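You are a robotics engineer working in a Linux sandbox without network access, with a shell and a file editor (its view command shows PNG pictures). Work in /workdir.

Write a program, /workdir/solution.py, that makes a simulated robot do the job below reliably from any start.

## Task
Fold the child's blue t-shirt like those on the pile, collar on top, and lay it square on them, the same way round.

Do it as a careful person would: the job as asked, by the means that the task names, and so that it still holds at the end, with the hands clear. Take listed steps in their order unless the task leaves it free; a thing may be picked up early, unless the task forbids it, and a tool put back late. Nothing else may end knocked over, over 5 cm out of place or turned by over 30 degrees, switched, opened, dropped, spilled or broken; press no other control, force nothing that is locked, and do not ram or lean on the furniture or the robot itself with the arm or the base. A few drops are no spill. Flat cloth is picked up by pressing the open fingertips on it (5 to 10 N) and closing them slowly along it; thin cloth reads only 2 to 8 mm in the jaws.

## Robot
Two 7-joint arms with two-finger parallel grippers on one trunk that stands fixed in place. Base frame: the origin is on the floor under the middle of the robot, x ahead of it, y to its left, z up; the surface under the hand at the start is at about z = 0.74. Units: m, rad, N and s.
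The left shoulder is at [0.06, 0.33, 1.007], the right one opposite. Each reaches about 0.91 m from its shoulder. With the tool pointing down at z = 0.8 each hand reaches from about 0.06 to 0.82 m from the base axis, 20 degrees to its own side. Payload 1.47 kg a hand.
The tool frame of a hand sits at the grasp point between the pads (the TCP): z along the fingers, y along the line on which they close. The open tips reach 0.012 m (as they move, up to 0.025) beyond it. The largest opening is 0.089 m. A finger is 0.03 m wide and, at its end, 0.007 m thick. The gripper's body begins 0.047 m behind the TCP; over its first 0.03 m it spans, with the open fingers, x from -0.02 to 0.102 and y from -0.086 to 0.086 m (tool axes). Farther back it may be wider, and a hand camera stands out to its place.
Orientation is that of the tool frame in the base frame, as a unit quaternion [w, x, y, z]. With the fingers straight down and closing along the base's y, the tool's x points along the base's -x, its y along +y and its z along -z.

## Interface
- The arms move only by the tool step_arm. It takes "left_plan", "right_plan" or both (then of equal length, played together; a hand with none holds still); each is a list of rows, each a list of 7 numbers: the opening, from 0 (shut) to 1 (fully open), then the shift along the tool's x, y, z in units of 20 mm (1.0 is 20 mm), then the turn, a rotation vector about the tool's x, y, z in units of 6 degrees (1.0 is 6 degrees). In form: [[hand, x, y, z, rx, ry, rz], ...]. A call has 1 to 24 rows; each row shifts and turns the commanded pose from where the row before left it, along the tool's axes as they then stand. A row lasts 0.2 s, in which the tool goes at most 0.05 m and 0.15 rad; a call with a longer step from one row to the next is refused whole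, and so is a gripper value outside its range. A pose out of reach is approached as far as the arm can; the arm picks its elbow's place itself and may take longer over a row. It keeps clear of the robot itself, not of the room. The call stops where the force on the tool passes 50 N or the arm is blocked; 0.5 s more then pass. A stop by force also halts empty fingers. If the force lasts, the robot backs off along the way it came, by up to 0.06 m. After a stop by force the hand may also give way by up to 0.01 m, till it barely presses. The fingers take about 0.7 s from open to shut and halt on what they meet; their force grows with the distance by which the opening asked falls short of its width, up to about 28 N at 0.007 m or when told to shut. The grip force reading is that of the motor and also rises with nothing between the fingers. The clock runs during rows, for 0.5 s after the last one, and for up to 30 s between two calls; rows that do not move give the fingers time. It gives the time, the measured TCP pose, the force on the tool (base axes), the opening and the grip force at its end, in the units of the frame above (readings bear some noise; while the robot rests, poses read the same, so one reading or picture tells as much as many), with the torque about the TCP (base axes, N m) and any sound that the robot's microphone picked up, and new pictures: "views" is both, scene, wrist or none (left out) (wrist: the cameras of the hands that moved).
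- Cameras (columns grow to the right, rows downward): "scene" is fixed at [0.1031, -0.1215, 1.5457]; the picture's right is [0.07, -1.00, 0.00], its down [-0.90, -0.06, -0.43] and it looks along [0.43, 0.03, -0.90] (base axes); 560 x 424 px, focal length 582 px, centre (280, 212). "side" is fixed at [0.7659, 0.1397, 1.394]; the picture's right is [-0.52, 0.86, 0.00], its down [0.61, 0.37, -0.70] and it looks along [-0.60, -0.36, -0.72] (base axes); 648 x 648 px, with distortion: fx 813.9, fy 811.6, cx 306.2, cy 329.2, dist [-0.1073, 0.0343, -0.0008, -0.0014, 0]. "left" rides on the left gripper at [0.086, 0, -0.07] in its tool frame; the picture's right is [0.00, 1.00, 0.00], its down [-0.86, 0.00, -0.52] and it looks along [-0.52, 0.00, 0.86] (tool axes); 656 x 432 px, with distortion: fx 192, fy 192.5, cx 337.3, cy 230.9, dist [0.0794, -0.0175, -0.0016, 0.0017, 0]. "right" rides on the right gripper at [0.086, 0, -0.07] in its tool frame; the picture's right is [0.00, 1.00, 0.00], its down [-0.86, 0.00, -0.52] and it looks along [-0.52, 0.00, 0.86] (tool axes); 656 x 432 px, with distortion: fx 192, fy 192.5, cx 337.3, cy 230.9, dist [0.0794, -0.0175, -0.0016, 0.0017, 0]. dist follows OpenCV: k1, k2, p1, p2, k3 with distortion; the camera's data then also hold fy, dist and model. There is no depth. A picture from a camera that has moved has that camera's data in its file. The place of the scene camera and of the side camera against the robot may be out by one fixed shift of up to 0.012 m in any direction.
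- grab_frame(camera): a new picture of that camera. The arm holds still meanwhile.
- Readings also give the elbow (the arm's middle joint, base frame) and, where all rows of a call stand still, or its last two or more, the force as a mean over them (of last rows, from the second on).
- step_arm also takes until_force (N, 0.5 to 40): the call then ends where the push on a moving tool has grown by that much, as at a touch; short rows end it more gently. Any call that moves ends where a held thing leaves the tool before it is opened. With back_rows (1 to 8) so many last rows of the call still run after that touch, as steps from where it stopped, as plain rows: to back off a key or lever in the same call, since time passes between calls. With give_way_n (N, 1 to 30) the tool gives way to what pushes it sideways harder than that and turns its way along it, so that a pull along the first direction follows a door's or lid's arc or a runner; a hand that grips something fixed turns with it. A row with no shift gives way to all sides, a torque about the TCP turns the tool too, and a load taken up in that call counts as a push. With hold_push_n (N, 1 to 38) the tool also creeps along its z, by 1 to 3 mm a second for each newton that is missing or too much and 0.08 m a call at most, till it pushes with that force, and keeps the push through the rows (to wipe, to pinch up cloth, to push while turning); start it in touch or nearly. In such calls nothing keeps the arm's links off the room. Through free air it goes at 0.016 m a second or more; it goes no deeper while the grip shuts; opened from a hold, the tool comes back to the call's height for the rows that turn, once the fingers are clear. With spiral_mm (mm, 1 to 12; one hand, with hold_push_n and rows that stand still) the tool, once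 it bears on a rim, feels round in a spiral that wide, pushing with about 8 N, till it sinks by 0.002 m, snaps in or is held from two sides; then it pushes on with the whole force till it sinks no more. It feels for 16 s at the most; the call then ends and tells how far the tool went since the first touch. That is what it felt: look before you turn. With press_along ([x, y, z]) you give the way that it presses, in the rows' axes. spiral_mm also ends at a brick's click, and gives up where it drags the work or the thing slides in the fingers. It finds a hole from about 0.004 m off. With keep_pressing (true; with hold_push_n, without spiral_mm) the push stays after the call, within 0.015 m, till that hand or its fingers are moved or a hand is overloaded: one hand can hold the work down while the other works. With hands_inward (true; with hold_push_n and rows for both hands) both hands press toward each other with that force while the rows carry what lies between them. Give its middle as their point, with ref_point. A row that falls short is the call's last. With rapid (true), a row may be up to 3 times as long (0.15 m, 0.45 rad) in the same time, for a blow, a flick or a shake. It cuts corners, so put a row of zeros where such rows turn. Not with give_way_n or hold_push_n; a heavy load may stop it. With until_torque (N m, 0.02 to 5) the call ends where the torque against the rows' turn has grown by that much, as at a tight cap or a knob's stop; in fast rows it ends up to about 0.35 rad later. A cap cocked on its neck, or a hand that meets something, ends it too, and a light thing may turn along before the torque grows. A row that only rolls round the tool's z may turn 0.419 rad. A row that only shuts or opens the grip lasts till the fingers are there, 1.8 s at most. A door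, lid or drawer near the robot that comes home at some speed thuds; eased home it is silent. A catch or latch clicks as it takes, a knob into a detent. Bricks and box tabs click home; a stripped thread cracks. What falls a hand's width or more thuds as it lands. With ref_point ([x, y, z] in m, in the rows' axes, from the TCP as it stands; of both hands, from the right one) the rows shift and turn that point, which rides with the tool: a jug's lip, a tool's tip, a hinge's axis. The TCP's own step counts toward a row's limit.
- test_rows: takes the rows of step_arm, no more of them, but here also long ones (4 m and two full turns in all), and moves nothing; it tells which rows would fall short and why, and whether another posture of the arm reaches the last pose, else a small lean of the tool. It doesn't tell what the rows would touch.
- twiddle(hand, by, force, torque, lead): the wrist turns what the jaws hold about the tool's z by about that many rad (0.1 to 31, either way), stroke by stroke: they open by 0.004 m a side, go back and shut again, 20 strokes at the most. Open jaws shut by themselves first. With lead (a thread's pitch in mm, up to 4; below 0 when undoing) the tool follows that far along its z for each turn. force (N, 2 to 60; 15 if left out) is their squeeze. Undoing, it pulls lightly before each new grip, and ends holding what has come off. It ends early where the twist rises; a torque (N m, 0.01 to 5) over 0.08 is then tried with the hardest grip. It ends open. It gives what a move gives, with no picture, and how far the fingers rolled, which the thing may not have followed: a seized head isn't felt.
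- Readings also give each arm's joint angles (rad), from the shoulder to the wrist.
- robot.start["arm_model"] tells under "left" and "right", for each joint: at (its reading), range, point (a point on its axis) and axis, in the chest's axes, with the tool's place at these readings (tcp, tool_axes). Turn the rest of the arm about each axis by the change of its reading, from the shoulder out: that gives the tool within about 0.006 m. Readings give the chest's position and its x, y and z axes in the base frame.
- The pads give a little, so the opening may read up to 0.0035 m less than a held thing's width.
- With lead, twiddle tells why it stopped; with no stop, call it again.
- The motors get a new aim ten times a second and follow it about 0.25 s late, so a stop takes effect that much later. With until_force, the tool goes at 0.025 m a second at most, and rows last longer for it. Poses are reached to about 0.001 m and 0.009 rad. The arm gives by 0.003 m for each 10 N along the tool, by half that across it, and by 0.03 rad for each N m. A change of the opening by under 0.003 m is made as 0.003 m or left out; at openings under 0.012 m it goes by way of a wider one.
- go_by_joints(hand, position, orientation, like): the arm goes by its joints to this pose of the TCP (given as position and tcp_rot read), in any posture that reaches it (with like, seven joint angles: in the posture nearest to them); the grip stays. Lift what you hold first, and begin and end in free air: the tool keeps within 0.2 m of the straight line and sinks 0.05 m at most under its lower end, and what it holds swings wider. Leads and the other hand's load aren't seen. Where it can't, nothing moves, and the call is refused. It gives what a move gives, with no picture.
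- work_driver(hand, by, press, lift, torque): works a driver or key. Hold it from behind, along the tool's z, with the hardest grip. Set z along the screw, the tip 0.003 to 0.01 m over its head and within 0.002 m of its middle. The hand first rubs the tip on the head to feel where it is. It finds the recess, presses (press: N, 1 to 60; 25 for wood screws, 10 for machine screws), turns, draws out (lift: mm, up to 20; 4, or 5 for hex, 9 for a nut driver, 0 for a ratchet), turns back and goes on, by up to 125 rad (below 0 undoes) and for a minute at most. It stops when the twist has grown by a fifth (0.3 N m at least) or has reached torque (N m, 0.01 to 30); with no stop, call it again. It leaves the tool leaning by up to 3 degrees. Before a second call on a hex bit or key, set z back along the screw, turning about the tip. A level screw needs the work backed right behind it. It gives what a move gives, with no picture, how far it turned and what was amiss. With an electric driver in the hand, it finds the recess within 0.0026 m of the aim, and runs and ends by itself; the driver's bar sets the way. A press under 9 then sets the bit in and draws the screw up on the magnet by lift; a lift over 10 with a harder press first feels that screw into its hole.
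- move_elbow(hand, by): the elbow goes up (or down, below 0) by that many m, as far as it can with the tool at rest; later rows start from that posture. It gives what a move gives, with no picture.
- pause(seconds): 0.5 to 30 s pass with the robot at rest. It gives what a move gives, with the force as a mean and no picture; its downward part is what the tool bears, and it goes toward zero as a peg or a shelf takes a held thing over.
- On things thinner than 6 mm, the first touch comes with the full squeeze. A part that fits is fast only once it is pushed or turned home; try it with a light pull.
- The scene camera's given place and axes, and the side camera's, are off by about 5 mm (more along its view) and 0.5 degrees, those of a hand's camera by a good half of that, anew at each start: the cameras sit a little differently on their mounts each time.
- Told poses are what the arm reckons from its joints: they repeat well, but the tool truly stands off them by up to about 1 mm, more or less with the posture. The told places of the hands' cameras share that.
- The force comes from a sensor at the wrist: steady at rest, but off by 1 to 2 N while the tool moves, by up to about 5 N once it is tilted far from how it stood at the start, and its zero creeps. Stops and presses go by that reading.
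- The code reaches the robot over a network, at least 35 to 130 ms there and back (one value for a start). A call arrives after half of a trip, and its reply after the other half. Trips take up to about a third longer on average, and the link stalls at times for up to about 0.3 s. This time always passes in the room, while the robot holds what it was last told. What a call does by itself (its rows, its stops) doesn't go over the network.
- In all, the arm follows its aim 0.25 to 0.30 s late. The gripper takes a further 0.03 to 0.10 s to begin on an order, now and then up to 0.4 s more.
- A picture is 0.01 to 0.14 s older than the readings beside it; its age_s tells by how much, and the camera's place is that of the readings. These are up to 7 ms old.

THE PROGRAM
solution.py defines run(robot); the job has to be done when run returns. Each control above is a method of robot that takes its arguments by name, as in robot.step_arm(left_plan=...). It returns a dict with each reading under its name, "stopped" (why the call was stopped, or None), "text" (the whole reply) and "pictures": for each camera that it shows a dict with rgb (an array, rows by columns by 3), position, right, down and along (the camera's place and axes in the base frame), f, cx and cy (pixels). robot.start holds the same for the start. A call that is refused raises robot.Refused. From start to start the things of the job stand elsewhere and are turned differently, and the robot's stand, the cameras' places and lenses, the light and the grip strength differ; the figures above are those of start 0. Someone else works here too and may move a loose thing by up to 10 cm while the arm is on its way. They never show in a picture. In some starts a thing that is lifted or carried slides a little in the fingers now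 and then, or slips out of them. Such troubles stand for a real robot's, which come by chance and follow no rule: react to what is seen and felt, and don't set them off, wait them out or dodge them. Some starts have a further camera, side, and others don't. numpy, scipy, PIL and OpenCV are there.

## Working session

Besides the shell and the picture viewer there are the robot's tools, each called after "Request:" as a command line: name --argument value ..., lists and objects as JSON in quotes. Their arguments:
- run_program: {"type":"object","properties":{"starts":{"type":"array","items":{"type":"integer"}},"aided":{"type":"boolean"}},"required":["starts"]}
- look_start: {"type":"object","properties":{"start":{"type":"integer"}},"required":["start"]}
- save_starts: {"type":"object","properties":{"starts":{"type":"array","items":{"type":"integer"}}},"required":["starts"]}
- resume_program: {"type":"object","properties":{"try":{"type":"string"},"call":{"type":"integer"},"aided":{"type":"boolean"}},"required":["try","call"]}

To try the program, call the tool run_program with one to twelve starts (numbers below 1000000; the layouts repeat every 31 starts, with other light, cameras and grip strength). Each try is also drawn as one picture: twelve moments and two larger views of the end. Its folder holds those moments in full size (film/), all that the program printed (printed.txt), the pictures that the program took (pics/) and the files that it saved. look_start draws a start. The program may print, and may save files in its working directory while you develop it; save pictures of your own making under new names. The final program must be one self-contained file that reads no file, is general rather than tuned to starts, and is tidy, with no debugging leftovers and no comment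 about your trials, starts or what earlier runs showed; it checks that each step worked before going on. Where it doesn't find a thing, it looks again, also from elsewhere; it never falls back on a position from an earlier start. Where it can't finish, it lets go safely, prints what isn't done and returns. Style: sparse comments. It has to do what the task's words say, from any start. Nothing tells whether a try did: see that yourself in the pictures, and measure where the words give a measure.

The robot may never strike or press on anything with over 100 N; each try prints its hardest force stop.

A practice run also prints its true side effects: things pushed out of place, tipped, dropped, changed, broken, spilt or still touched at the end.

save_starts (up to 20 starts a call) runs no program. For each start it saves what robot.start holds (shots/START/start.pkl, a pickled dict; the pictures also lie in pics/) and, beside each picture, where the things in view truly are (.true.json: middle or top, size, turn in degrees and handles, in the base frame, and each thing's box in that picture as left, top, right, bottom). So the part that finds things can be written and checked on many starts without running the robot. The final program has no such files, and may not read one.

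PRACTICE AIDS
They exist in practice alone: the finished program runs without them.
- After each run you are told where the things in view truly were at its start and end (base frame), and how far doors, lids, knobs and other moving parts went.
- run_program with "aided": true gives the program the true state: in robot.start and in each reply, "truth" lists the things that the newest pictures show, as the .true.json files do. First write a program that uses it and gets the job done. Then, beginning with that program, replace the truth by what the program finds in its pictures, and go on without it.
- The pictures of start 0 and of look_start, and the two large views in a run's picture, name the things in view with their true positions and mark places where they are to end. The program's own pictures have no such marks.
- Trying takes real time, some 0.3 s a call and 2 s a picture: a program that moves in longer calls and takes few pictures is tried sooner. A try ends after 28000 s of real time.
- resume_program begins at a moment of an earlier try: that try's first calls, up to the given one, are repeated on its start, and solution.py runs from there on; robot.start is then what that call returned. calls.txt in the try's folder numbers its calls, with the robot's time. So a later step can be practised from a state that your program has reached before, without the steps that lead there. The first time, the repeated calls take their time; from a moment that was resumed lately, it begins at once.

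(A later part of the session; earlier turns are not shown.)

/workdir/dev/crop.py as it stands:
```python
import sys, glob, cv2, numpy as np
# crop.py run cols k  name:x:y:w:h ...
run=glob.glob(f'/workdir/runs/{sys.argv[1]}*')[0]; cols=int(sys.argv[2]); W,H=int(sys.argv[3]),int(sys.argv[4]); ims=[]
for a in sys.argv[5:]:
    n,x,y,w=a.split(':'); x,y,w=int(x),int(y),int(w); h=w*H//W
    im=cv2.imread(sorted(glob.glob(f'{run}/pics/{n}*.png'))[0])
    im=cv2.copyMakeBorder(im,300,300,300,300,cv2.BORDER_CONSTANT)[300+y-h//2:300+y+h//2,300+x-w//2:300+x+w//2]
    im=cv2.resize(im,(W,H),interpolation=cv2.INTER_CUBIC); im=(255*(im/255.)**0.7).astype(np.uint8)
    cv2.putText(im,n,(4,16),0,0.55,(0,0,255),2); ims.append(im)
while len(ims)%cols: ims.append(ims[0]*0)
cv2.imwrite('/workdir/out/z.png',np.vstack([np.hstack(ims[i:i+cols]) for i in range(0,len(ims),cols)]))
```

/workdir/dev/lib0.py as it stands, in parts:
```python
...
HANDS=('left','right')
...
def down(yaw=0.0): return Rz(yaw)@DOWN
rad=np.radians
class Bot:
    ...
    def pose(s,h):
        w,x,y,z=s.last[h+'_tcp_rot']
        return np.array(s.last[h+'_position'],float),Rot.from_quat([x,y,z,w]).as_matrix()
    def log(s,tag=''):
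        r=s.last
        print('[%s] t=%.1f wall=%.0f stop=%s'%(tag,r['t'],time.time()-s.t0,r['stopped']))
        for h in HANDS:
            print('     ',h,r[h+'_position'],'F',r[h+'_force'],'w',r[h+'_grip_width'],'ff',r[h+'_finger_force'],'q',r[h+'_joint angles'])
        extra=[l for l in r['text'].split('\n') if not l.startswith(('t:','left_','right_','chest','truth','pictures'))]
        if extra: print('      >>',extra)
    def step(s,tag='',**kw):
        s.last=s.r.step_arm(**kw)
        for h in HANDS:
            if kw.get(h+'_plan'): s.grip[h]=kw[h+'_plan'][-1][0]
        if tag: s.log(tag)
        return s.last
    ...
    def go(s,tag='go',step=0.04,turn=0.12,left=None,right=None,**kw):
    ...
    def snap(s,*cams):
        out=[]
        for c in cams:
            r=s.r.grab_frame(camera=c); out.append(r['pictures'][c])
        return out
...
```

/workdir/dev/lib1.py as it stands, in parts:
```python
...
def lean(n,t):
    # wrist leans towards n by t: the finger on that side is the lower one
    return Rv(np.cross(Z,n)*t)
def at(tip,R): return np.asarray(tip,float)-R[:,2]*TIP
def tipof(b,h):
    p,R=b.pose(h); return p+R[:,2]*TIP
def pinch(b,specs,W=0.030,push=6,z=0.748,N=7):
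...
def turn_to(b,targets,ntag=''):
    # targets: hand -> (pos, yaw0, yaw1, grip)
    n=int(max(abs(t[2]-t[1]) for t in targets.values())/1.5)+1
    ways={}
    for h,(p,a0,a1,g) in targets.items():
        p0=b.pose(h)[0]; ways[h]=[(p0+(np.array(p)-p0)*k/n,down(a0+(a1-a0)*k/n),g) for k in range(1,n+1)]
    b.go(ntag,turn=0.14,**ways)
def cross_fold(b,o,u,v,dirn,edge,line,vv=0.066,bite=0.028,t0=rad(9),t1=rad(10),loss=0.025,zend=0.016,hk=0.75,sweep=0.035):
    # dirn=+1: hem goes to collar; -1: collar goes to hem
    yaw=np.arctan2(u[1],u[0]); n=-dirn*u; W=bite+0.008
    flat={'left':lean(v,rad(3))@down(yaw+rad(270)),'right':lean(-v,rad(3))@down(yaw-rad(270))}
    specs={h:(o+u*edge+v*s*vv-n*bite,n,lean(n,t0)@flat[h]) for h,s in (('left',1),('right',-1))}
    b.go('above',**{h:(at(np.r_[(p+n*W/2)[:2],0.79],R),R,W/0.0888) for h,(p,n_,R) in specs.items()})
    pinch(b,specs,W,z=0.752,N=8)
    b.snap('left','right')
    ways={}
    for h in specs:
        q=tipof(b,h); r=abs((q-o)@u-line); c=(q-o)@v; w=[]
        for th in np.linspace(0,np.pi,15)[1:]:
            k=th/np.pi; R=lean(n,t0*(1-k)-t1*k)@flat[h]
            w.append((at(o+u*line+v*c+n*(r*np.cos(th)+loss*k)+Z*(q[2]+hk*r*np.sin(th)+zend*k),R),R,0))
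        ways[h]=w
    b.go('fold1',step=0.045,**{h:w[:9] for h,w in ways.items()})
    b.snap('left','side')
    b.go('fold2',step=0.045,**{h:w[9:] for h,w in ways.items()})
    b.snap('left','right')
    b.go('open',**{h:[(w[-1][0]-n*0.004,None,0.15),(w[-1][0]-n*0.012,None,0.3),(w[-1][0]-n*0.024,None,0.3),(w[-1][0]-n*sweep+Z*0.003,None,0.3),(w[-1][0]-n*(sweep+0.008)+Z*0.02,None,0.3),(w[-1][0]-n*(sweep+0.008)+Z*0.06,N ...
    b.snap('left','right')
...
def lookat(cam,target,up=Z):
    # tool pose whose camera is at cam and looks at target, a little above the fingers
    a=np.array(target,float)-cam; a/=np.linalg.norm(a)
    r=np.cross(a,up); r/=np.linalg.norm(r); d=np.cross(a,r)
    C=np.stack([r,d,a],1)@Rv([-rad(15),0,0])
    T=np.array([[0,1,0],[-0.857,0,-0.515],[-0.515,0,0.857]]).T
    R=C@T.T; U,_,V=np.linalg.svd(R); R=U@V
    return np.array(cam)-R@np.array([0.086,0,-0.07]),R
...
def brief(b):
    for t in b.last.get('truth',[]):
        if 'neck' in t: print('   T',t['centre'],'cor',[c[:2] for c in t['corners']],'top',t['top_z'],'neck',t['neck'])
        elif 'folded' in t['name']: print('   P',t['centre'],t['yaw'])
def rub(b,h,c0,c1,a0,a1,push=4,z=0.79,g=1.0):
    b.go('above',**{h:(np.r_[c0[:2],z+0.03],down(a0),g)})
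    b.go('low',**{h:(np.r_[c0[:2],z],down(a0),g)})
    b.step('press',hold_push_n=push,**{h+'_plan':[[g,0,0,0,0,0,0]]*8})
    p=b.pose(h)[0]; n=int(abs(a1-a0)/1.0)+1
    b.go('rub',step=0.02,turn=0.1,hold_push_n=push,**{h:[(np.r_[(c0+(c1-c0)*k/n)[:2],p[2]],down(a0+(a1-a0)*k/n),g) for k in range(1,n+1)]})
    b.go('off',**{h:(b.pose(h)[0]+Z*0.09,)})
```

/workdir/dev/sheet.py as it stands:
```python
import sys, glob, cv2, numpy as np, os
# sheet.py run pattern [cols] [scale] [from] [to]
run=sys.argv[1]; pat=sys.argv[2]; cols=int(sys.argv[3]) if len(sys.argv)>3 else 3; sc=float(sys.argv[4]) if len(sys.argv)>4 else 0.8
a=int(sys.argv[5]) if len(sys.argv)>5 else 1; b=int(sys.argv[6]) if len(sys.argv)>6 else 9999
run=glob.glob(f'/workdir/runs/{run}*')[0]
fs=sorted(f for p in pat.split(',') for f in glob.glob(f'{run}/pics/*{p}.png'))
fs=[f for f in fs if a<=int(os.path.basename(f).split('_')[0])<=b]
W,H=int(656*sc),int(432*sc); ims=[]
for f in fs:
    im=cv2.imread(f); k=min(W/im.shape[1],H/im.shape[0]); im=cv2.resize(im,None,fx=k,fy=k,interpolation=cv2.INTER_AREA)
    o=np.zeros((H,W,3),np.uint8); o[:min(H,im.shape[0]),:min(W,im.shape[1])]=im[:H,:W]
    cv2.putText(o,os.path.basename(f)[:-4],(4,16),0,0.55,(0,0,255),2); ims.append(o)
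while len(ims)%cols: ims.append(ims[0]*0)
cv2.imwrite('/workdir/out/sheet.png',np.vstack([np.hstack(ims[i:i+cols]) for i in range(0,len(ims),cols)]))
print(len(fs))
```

View /workdir/out/sheet.png

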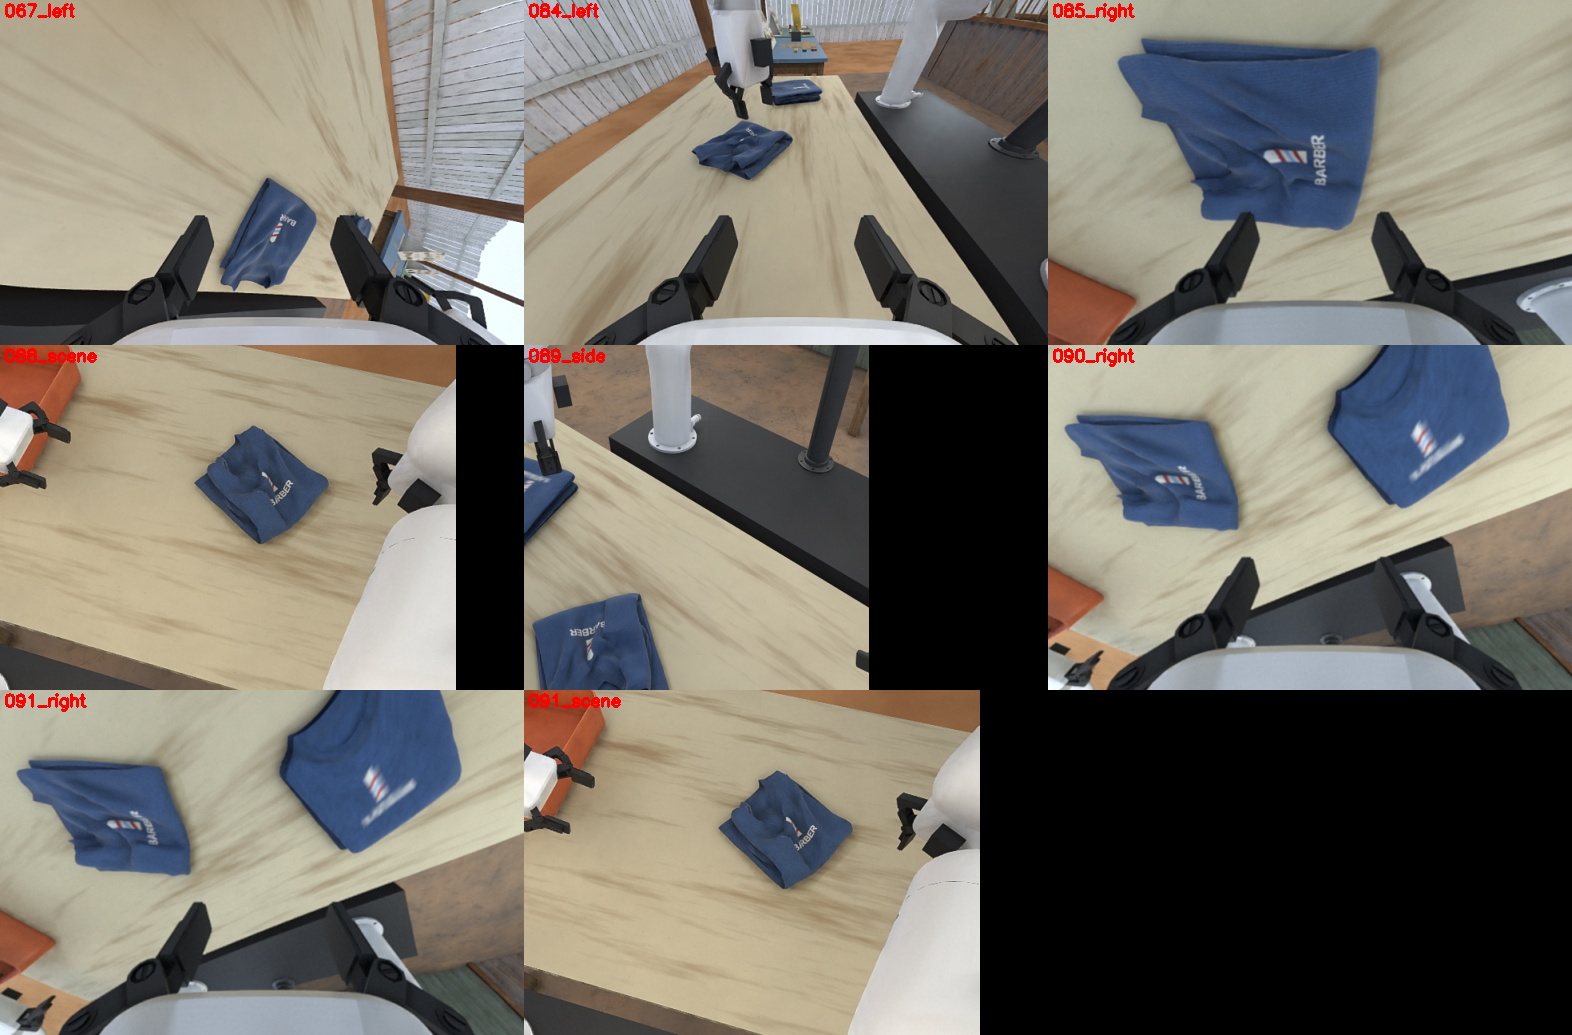

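```bash
cd /workdir; python3 - <<'E'
s=open('dev/lib0.py').read()
s=s.replace("""    def log(s,tag=''):
        r=s.last
        print('[%s] t=%.1f wall=%.0f stop=%s'%(tag,r['t'],time.time()-s.t0,r['stopped']))
        for h in HANDS:
            print('     ',h,r[h+'_position'],'F',r[h+'_force'],'w',r[h+'_grip_width'],'ff',r[h+'_finger_force'],'q',r[h+'_joint angles'])
        extra=[l for l in r['text'].split('\\n') if not l.startswith(('t:','left_','right_','chest','truth','pictures'))]
""","""    def log(s,tag='',hands=HANDS):
        r=s.last
        for h in hands:
            print('[%s] t=%.1f'%(tag,r['t']),h[0],np.round(r[h+'_position'],3).tolist(),'F',r[h+'_force'],'w',r[h+'_grip_width'],'q',np.round(r[h+'_joint angles'],1).tolist(),r['stopped'] or '')
        extra=[l[:150] for l in r['text'].split('\\n') if not l.startswith(('t:','left_','right_','chest','truth','pictures')) and 'joints allow' not in l]
""")
s=s.replace("if tag: s.log(tag)","if tag: s.log(tag,[h for h in HANDS if kw.get(h+'_plan')])")
open('dev/lib0.py','w').write(s)
s=open('dev/lib1.py').read()
s=s.replace("def rub(b,h,c0,c1,a0,a1,push=4,z=0.79,g=1.0):","def rub(b,h,c0,c1,a0,a1,push=5,z=0.762,g=1.0):").replace("(np.r_[c0[:2],z+0.03],down(a0),g)","(np.r_[c0[:2],z+0.06],down(a0),g)").replace("[[g,0,0,0,0,0,0]]*8})","[[g,0,0,0,0,0,0]]*5})")
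s+='''
def shirt(b):
    b.step('',right_plan=[[b.grip['right'],0,0,0,0,0,0]],views='both'); brief(b)
    t=[t for t in b.last['truth'] if 'neck' in t][0]
    c=np.array(t['corners'])[:,:2]; (cx,cy),(w,h),a=cv2.minAreaRect((c*1000).astype(np.float32))
    c=np.array([cx,cy])/1000; d=np.array(t['neck'][:2])-c; th=np.arctan2(d[1],d[0])
    k=int(round((th-rad(a))/(np.pi/2))); a=rad(a)+k*np.pi/2
    L,Wd=((w,h) if k%2==0 else (h,w))
    print('   packet',c.round(3),'ang %.1f L %.0f W %.0f'%(np.degrees(a),L,Wd))
    return np.r_[c,0],a,L/1000,Wd/1000
def axes(a): return np.array([np.cos(a),np.sin(a),0]),np.array([-np.sin(a),np.cos(a),0])
'''
open('dev/lib1.py','w').write(s)
E
cat > dev/e9.py <<'E'
def run(robot):
    b=Bot(robot)
    b.go('',left=([0.45,0.3,1.0],down(rad(270)),1))
    turn_to(b,{'right':([0.335,0.055,0.88],-rad(270),-rad(90),1)})
    b.go('',left=lookat(np.array([0.45,0.36,1.0]),[0.45,0.0,0.77]))
    rub(b,'right',np.array([0.332,0.055]),np.array([0.62,-0.12]),-rad(90),-rad(90+165))
    b.snap('left','right')
    b.go('',right=([0.5,-0.3,0.98],),left=lookat(np.array([0.40,0.10,0.98]),[0.5,-0.35,0.77]))
    c,a,L,Wd=shirt(b); u,v=axes(a)
    pc=np.array([0.458,-0.428,0]); pa=rad(15); pu,pv=axes(pa)
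    F=down(a-rad(270)); n=-u; R=lean(n,rad(10))@F; bite=0.035; W=0.047
    p=c-u*(L/2-bite)-v*(Wd/2-0.03)
    b.go('above',right=(at(np.r_[(p+n*W/2)[:2],0.81],R),R,W/0.0888))
    pinch(b,{'right':(p,n,R)},W,z=0.752,N=8)
    b.snap('left','right')
    q=tipof(b,'right'); q[2]=0
    e=pc-pu*(0.11-0.028)-pv*(Wd/2-0.03)
    R=lean(-pu,rad(30))@down(pa-rad(270))
    d=(e-q)
    b.go('lift',step=0.02,right=(at(q+d*0.12+Z*0.80,R),R,0)); b.snap('left')
    for k in (0.35,0.6,0.8):
        b.go('pull',step=0.02,right=(at(q+d*k+Z*(0.80 if k<0.5 else 0.793),R),R,0)); b.snap('left')
    b.go('pull',step=0.02,right=(at(e+Z*0.79,R),R,0)); b.snap('left','right')
    p=b.pose('right')[0]
    b.go('open',right=[(p-pu*0.004,None,0.25),(p-pu*0.012,None,0.45),(p-pu*0.024+Z*0.01,None,0.45),(p-pu*0.036+Z*0.03,None,0.45),(p-pu*0.04+Z*0.09,None,0.45)])
    b.snap('left','right')
    b.go('look',right=(pc+np.array([0,0.05,0.97]),down(pa-rad(270)),1))
    shirt(b); b.snap('left')
E
cat dev/lib0.py dev/lib1.py dev/e9.py > solution.py
```

```text
(no output)
```

Request:
resume_program --try "011_start12" --call 55 --aided true

```text
start 12: the program ran to its end; ended at 116 s after 37 calls; force stops 0; side effects: none; picture: runs/013_start12/film.png
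truly, at the start (base frame, m): small blue t-shirt middle [0.475, 0.057, 0.742], its own corners (two of the hem, then the upper outer ends) [[0.242, -0.108, 0.742], [0.245, 0.225, 0.742], [0.592, 0.309, 0.743], [0.588, -0.196, 0.743]], the middle of its top edge [0.678, 0.056, 0.742], 100% lying open; folded blue t-shirt middle [0.458, -0.428, 0.771], turned -75.0 degrees; folded blue t-shirt middle [0.468, -0.415, 0.75], turned -77.0 degrees
truly, at the end (base frame, m): small blue t-shirt middle [0.433, -0.423, 0.793], its own corners (two of the hem, then the upper outer ends) [[0.501, -0.345, 0.789], [0.53, -0.422, 0.791], [0.456, -0.39, 0.789], [0.378, -0.355, 0.789]], the middle of its top edge [0.541, -0.396, 0.784], 29% lying open; folded blue t-shirt middle [0.455, -0.431, 0.771], turned -76.0 degrees; folded blue t-shirt middle [0.465, -0.418, 0.75], turned -78.0 degrees
[above] t=80.6 r [0.333, 0.055, 0.821] F [-0.5, 0.2, -0.3] w 0.0889 q [1.7, 0.3, -0.8, 2.2, 0.3, 0.7, -0.9] 
[low] t=81.6 r [0.332, 0.055, 0.762] F [-0.3, 0.0, 0.4] w 0.0889 q [1.6, 0.5, -0.7, 2.2, 0.5, 0.6, -1.0] 
[press] t=83.2 r [0.332, 0.055, 0.759] F [-1.0, -1.0, 4.4] w 0.0893 q [1.6, 0.5, -0.6, 2.2, 0.5, 0.6, -1.0] 
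[rub] t=88.6 r [0.562, -0.084, 0.759] F [-1.5, 1.0, 4.4] w 0.0893 q [1.2, 0.9, -0.9, 1.8, 0.9, 0.9, 0.6] 
[rub] t=90.5 r [0.619, -0.12, 0.759] F [-1.5, 0.9, 4.4] w 0.0893 q [1.1, 1.0, -0.9, 1.6, 0.9, 1.0, 1.2] 
[off] t=91.8 r [0.619, -0.121, 0.846] F [-0.5, 0.1, 0.1] w 0.0889 q [1.1, 0.8, -1.0, 1.6, 0.8, 1.2, 1.2] 
   T [0.61, -0.12, 0.753] cor [[0.495, -0.054], [0.549, -0.242], [0.741, -0.175], [0.675, -0.003]] top 0.784 neck [0.72, -0.092, 0.742]
   P [0.458, -0.428, 0.771] -75.0
   P [0.468, -0.415, 0.75] -77.0
   packet [ 0.62 -0.12] ang 16.0 L 203 W 196
[above] t=97.6 r [0.547, -0.212, 0.835] F [0.1, 0.2, 0.1] w 0.0476 q [1.4, 0.5, -1.2, 2.2, 0.8, 0.7, 1.0] 
[low] t=98.8 r [0.547, -0.211, 0.776] F [-0.5, 0.1, 0.1] w 0.0476 q [1.2, 0.6, -1.0, 2.2, 1.0, 0.6, 0.8] 
[press] t=100.2 r [0.549, -0.21, 0.768] F [-0.8, 0.1, 2.8] w 0.0476 q [1.2, 0.6, -1.0, 2.2, 1.0, 0.6, 0.8] 
[close] t=102.6 r [0.569, -0.206, 0.772] F [-1.8, -0.9, 6.4] w 0.0086 q [1.2, 0.7, -0.9, 2.1, 1.0, 0.6, 0.9] 
[lift] t=104.2 r [0.54, -0.245, 0.82] F [-0.4, 0.4, 0.4] w 0.0082 q [1.2, 0.3, -0.8, 2.4, 1.6, 0.2, 0.2] 
[pull] t=105.9 r [0.5, -0.316, 0.821] F [-0.3, -0.1, 0.3] w 0.0082 q [1.1, 0.1, -0.9, 2.6, 1.6, 0.1, -0.1] 
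[pull] t=107.7 r [0.455, -0.394, 0.815] F [0.1, 1.1, 1.5] w 0.0086 q [0.9, -0.1, -1.0, 2.7, 1.5, 0.1, -0.3] 
[pull] t=109.2 r [0.419, -0.456, 0.815] F [0.3, 1.1, 1.3] w 0.0086 q [0.7, -0.2, -1.1, 2.8, 1.2, 0.1, -0.2] 
[pull] t=110.8 r [0.384, -0.518, 0.812] F [0.1, 1.2, 2.5] w 0.0086 q [0.5, -0.2, -1.1, 2.8, 0.9, 0.2, -0.2] 
[open] t=112.8 r [0.345, -0.529, 0.901] F [-0.4, 0.4, 0.3] w 0.0406 q [-0.3, -0.6, -0.5, 2.8, 0.3, 0.6, 0.3] 
[look] t=114.8 r [0.458, -0.377, 0.971] F [-0.4, 0.4, -0.1] w 0.0885 q [-0.3, -0.2, 0.1, 2.3, 0.0, 1.1, 1.2] 
   T [0.433, -0.423, 0.793] cor [[0.312, -0.369], [0.385, -0.549], [0.562, -0.486], [0.494, -0.304]] top 0.822 neck [0.541, -0.396, 0.784]
   P [0.455, -0.431, 0.771] -76.0
   P [0.465, -0.418, 0.75] -78.0
   packet [ 0.437 -0.428] ang 20.5 L 193 W 197
```

```bash
cd /workdir; python3 dev/sheet.py 013 left,right,scene 4 0.6; ls runs/013_start12/pics | grep png | tr '\n' ' '
```

```text
18
068_left.png 083_left.png 084_right.png 087_right.png 087_scene.png 093_left.png 094_right.png 096_left.png 098_left.png 100_left.png 103_left.png 105_left.png 106_right.png 108_left.png 109_right.png 111_right.png 111_scene.png 112_left.png 
```

View /workdir/out/sheet.png

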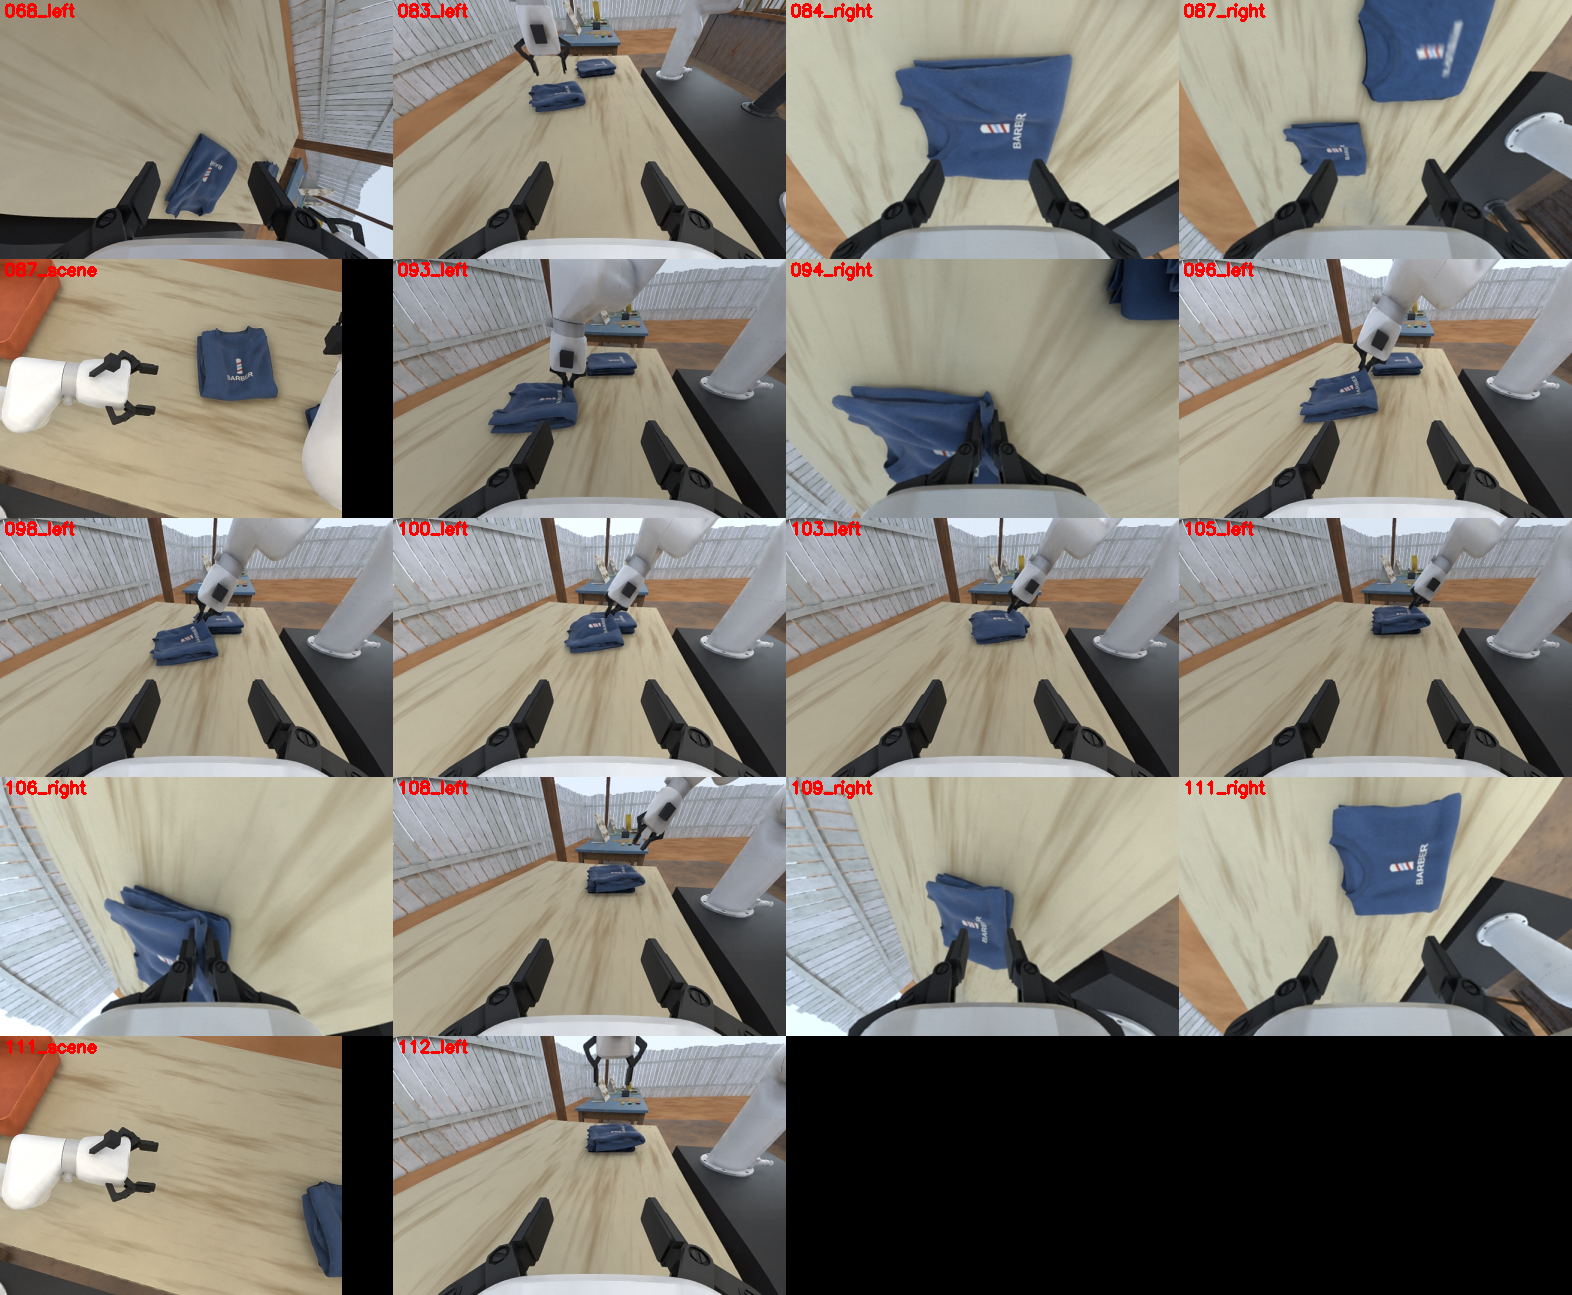

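```bash
cd /workdir; python3 dev/crop.py 013 3 520 400 096:330:215:200 098:310:195:160 100:345:185:150 103:355:175:140 105:370:170:140 112:370:170:140 106:300:260:300 109:300:240:240 111_right:350:130:320
```

```text
(no output)
```

View /workdir/out/z.png

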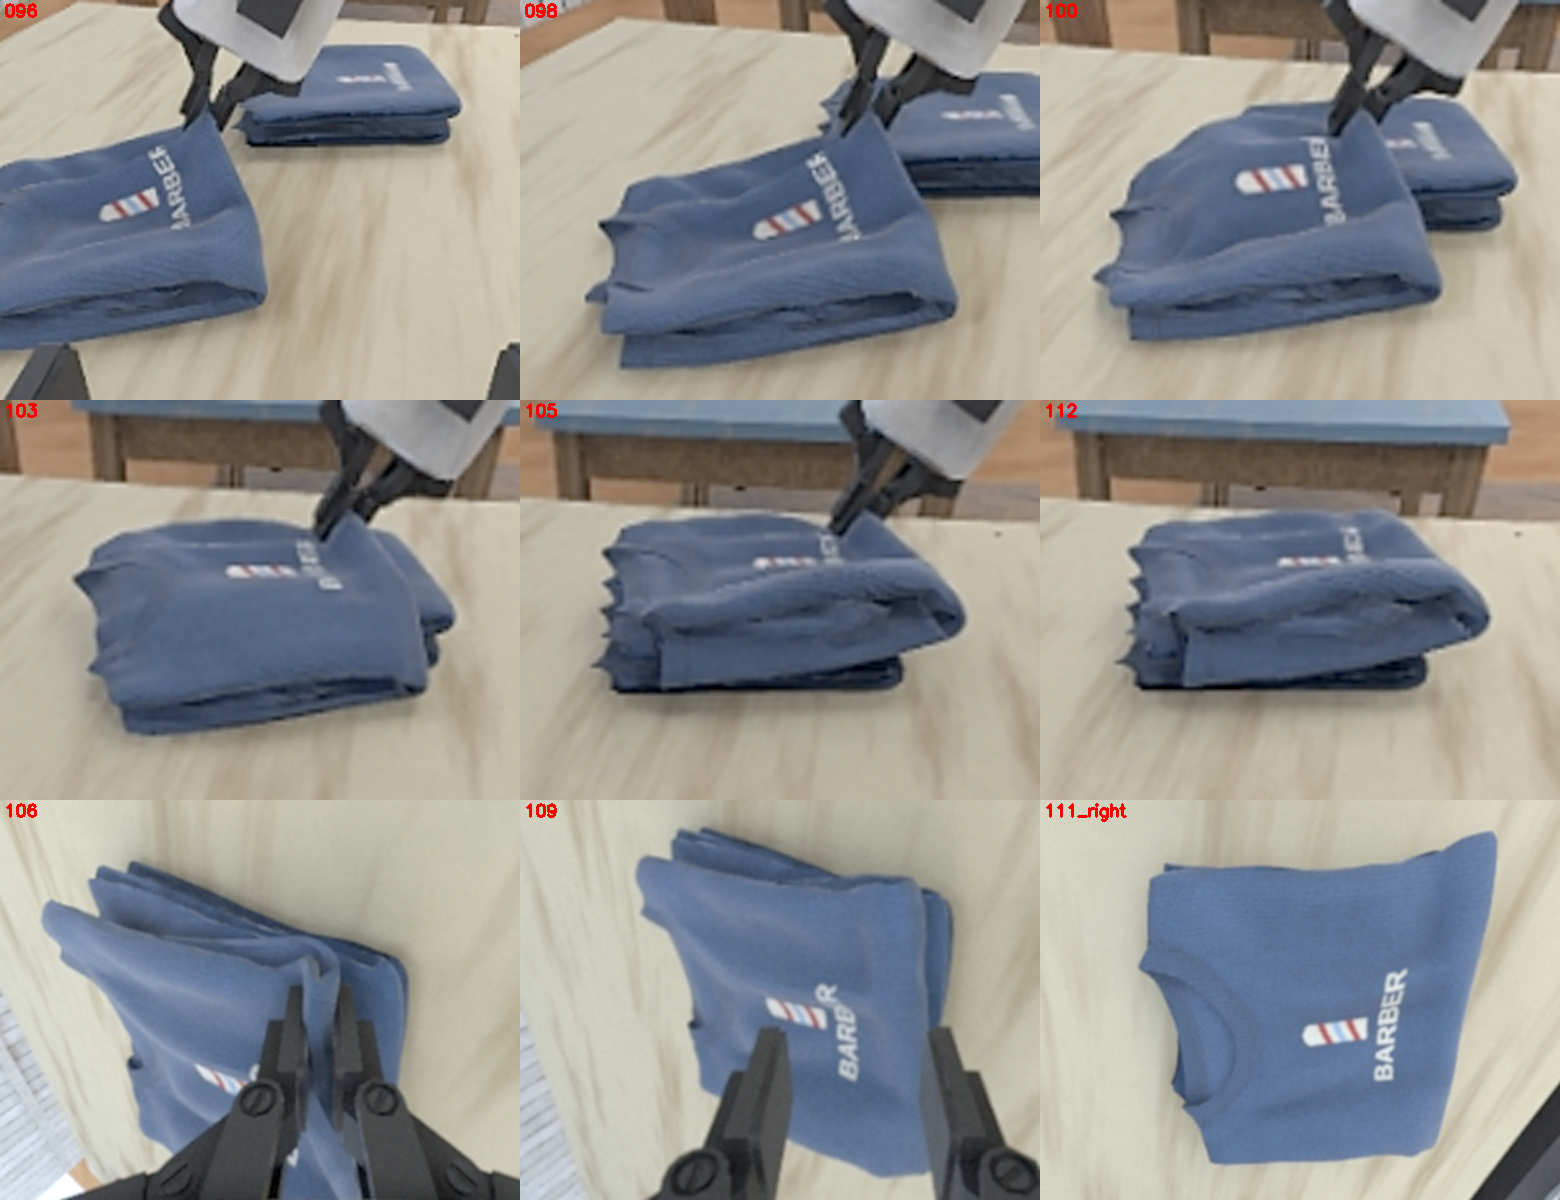

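View /workdir/runs/013_start12/film.png

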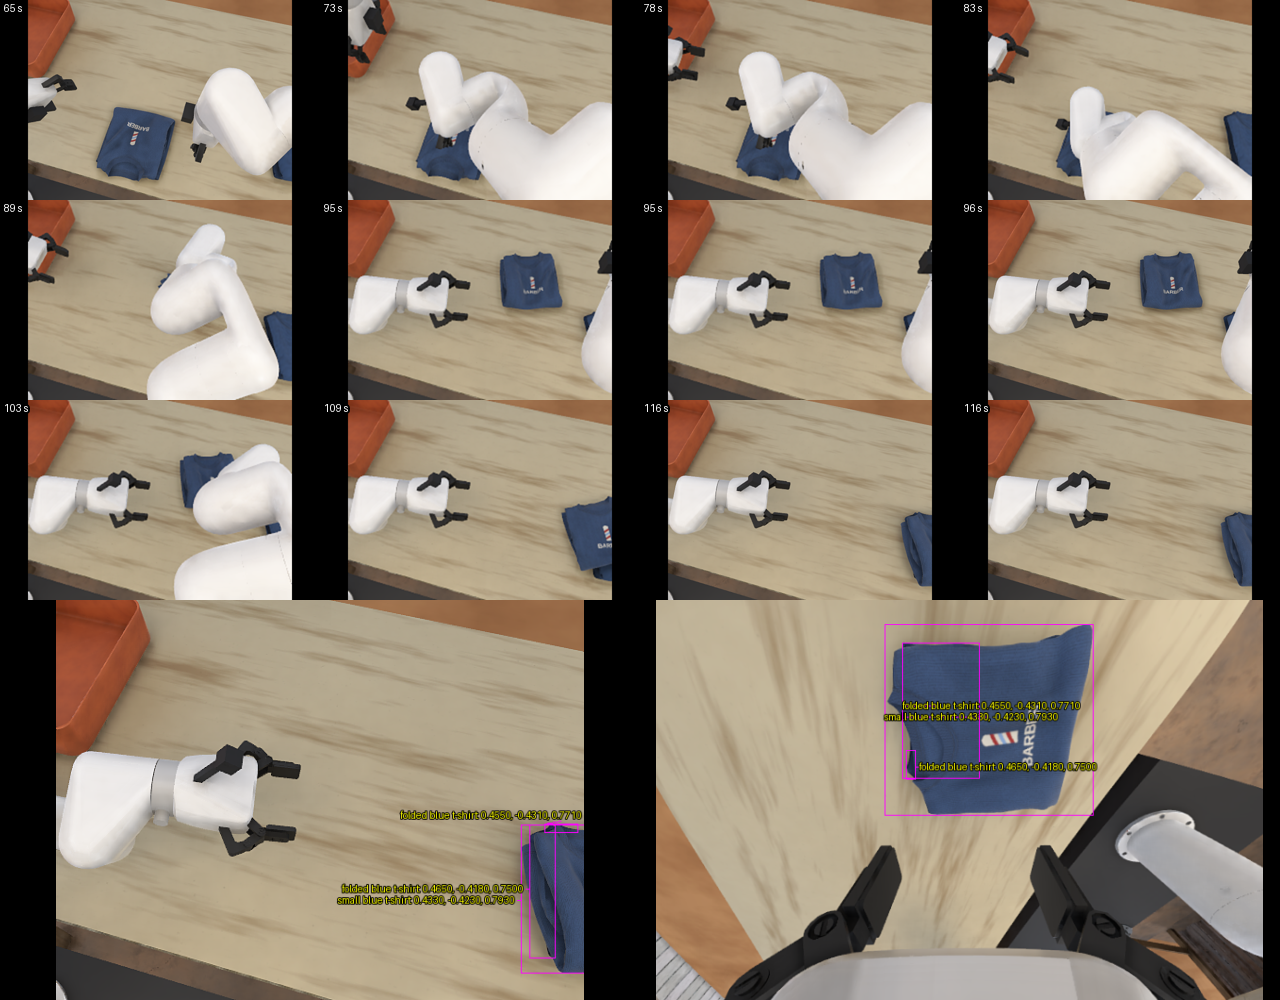

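```bash
cd /workdir; python3 - <<'E'
s=open('dev/lib1.py').read()
s=s.replace("hk=0.75,sweep=0.035):","hk=0.75,sweep=0.035,pw=1.0):")
s=s.replace("n*(r*np.cos(th)+loss*k)+Z*(q[2]+hk*r*np.sin(th)+zend*k)","n*(r*np.sign(np.cos(th))*abs(np.cos(th))**pw+loss*k)+Z*(q[2]+hk*r*abs(np.sin(th))**pw+zend*k)")
s=s.replace("""    b.go('fold1',step=0.045,**{h:w[:9] for h,w in ways.items()})
    b.snap('left','side')
    b.go('fold2',step=0.045,**{h:w[9:] for h,w in ways.items()})
""","""    b.go('fold1',step=0.045,**{h:w[:7] for h,w in ways.items()})
    b.snap('left','right','scene')
    b.go('fold1',step=0.045,**{h:w[7:10] for h,w in ways.items()})
    b.snap('left','right')
    b.go('fold2',step=0.045,**{h:w[10:] for h,w in ways.items()})
""")
s=s.replace("""    p=b.pose(h)[0]; n=int(abs(a1-a0)/1.0)+1
    b.go('rub',step=0.02,turn=0.1,hold_push_n=push,**{h:[(np.r_[(c0+(c1-c0)*k/n)[:2],p[2]],down(a0+(a1-a0)*k/n),g) for k in range(1,n+1)]})
""","""    p=b.pose(h)[0]; n=int(abs(a1-a0)/1.0)+1
    b.go('rub',step=0.025,turn=0.12,hold_push_n=push,**{h:[(np.r_[(c0+(c1-c0)*k/n)[:2],p[2]],down(a0+(a1-a0)*k/n),g) for k in range(1,n+1)]+[(np.r_[c[:2],p[2]],) for c in then]})
""").replace("z=0.762,g=1.0):","z=0.762,g=1.0,then=()):")
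s=s.replace("print('   T',t['centre'],","print('   T',t['centre'],'sl',t['own_corners'],")
open('dev/lib1.py','w').write(s)
E
cat > dev/e10.py <<'E'
def run(robot):
    b=Bot(robot)
    shirt(b)
    turn_to(b,{'left':([0.5,0.3,0.95],np.pi,rad(270),0.4),'right':([0.45,0.0,0.9],-np.pi,-rad(270),1)})
    rub(b,'right',np.array([0.47,0.0555]),np.array([0.51,0.0155]),-rad(270),-rad(270),z=0.76)
    b.go('',right=([0.55,-0.15,0.95],None,1)); shirt(b)
    o=np.array([0.2805,0.0155,0]); u=np.array([1.0,0,0]); v=np.cross(Z,u)
    b.go('',left=([0.6,0.14,0.86],None,0.4),right=([0.6,-0.11,0.86],None,0.4))
    cross_fold(b,o,u,v,-1,0.428,0.183,loss=0.028,bite=0.028,hk=0.95,pw=1.7,zend=0.010)
    b.go('up',left=([0.45,0.3,1.0],None,1),right=([0.37,-0.15,0.95],None,1))
    c,a,L,Wd=shirt(b)
    pc=np.array([0.458,-0.428,0]); pa=rad(15); pu,pv=axes(pa)
    turn_to(b,{'right':(c+Z*0.88,-rad(270),-rad(90),1),'left':([0.5,0.3,1.0],rad(270),rad(90),1)})
    b.go('',left=lookat(np.array([0.60,0.25,0.98]),[0.6,-0.35,0.77]))
    a=a%(2*np.pi); off=0.02
    st=pc+pu*(0.28-off)
    rub(b,'right',c-axes(a)[0]*off,st+pv*0.25,a-rad(270),pa-rad(270),then=[st])
    b.go('',right=([0.6,-0.45,0.98],),left=lookat(np.array([0.55,0.03,0.95]),[0.58,-0.38,0.77]))
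    c,a,L,Wd=shirt(b); u,v=axes(a)
    F=down(a-rad(270)); n=-u; R=lean(n,rad(10))@F; bite=0.035; W=0.047
    p=c-u*(L/2-bite)
    b.go('above',right=(at(np.r_[(p+n*W/2)[:2],0.83],R),R,W/0.0888))
    pinch(b,{'right':(p,n,R)},W,z=0.750,N=8)
    b.snap('left','right')
    q=tipof(b,'right'); q[2]=0
    e=pc-pu*(0.11-0.035)
    R=lean(-pu,rad(30))@down(pa-rad(270))
    d=(e-q)
    b.go('lift',step=0.02,right=(at(q+d*0.05+Z*0.82,R),R,0)); b.snap('left')
    for k,z in ((0.3,0.825),(0.5,0.81),(0.75,0.797)):
        b.go('pull',step=0.02,right=(at(q+d*k+Z*z,R),R,0)); b.snap('left')
    b.go('pull',step=0.02,right=(at(e+Z*0.792,R),R,0)); b.snap('left','right')
    p=b.pose('right')[0]
    b.go('open',right=[(p-pu*0.004,None,0.25),(p-pu*0.012,None,0.45),(p-pu*0.024+Z*0.01,None,0.45),(p-pu*0.036+Z*0.03,None,0.45),(p-pu*0.04+Z*0.09,None,0.45)])
    b.go('look',right=(pc+np.array([0,0.05,0.97]),down(pa-rad(270)),1))
    shirt(b); b.snap('left')
E
cat dev/lib0.py dev/lib1.py dev/e10.py > solution.py
```

```text
(no output)
```

Request:
resume_program --try "008_start12" --call 31 --aided true

```text
start 12: the program ran to its end; ended at 109 s after 65 calls; force stops 0; side effects: wash basket is still touched; picture: runs/014_start12/film.png
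truly, at the start (base frame, m): small blue t-shirt middle [0.475, 0.057, 0.742], its own corners (two of the hem, then the upper outer ends) [[0.242, -0.108, 0.742], [0.245, 0.225, 0.742], [0.592, 0.309, 0.743], [0.588, -0.196, 0.743]], the middle of its top edge [0.678, 0.056, 0.742], 100% lying open; folded blue t-shirt middle [0.458, -0.428, 0.771], turned -75.0 degrees; folded blue t-shirt middle [0.468, -0.415, 0.75], turned -77.0 degrees
truly, at the end (base frame, m): small blue t-shirt middle [0.503, 0.029, 0.747], its own corners (two of the hem, then the upper outer ends) [[0.286, -0.013, 0.752], [0.283, 0.062, 0.757], [0.612, -0.017, 0.749], [0.593, 0.087, 0.752]], the middle of its top edge [0.661, 0.037, 0.744], 52% lying open; wash basket middle [0.64, 0.574, 0.782], turned -85.0 degrees; folded blue t-shirt middle [0.468, -0.415, 0.75], turned -77.0 degrees; folded blue t-shirt middle [0.458, -0.428, 0.771], turned -75.0 degrees
0.4, 1.5, -0.4, -0.1, 0.5, 1.8, 3.0] 
      >> ['right hand out of reach, approached as far as the arm can: row 1 (row 1: joint 4 at its end (1 is at the shoulder); short by 0.012 m and 0.105 rad)', 'the left forearm leant on something, up to 11 N']
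[pull] t=102.7 r [0.66, -0.038, 0.83] F [0.1, 0.3, -0.3] w 0.0 q [0.4, 1.5, -0.4, -0.1, 0.5, 1.8, 3.0] 
      >> ['right hand out of reach, approached as far as the arm can: row 1 (row 1: joint 4 at its end (1 is at the shoulder); short by 0.019 m and 0.105 rad)', 'the left forearm leant on something, up to 11 N']
[pull] t=103.6 r [0.66, -0.04, 0.83] F [0.0, 0.1, -0.3] w 0.0 q [0.4, 1.5, -0.4, -0.1, 0.5, 1.8, 3.0] 
      >> ['right hand out of reach, approached as far as the arm can: row 1 (row 1: joint 4 at its end (1 is at the shoulder); short by 0.019 m and 0.07 rad)', 'the left forearm leant on something, up to 11 N']
[pull] t=104.5 r [0.66, -0.041, 0.831] F [-0.1, 0.1, -0.2] w 0.0 q [0.4, 1.5, -0.4, -0.1, 0.5, 1.8, 3.0] 
      >> ['right hand out of reach, approached as far as the arm can: row 1 (row 1: joint 4 at its end (1 is at the shoulder); short by 0.019 m and 0.052 rad)', 'the left forearm leant on something, up to 11 N']
[pull] t=105.3 r [0.659, -0.039, 0.832] F [-0.2, 0.4, -0.2] w 0.0 q [0.4, 1.5, -0.4, -0.1, 0.5, 1.8, 3.0] 
      >> ['right hand out of reach, approached as far as the arm can: row 1 (row 1: joint 4 at its end (1 is at the shoulder); short by 0.018 m and 0.052 rad)', 'the left forearm leant on something, up to 11 N']
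[open] t=106.5 r [0.658, -0.04, 0.832] F [0.1, 0.2, 0.1] w 0.0406 q [0.4, 1.5, -0.4, -0.1, 0.5, 1.8, 3.0] 
      >> ['right hand out of reach, approached as far as the arm can: row 2 (row 2: joint 4 at its end (1 is at the shoulder); short by 0.01 m and 0.0 rad)', 'the left forearm leant on something, up to 12 N']
[look] t=107.9 r [0.657, -0.041, 0.834] F [-0.1, 0.0, -0.3] w 0.0445 q [0.4, 1.5, -0.4, -0.1, 0.5, 1.8, 3.0] 
      >> ['right hand out of reach, approached as far as the arm can: row 1 (row 1: joint 4 at its end (1 is at the shoulder); short by 0.036 m and 0.105 rad)', 'the left forearm leant on something, up to 12 N']
   T [0.503, 0.029, 0.747] sl [[0.286, -0.013, 0.752], [0.283, 0.062, 0.757], [0.612, -0.017, 0.749], [0.593, 0.087, 0.752]] cor [[0.282, 0.124], [0.276, -0.068], [0.686, -0.026], [0.684, 0.117]] top 0.766 neck [0.661, 0.037, 0.744]
   P [0.468, -0.415, 0.75] -77.0
   P [0.458, -0.428, 0.771] -75.0
   packet [0.482 0.024] ang -1.0 L 409 W 192
```

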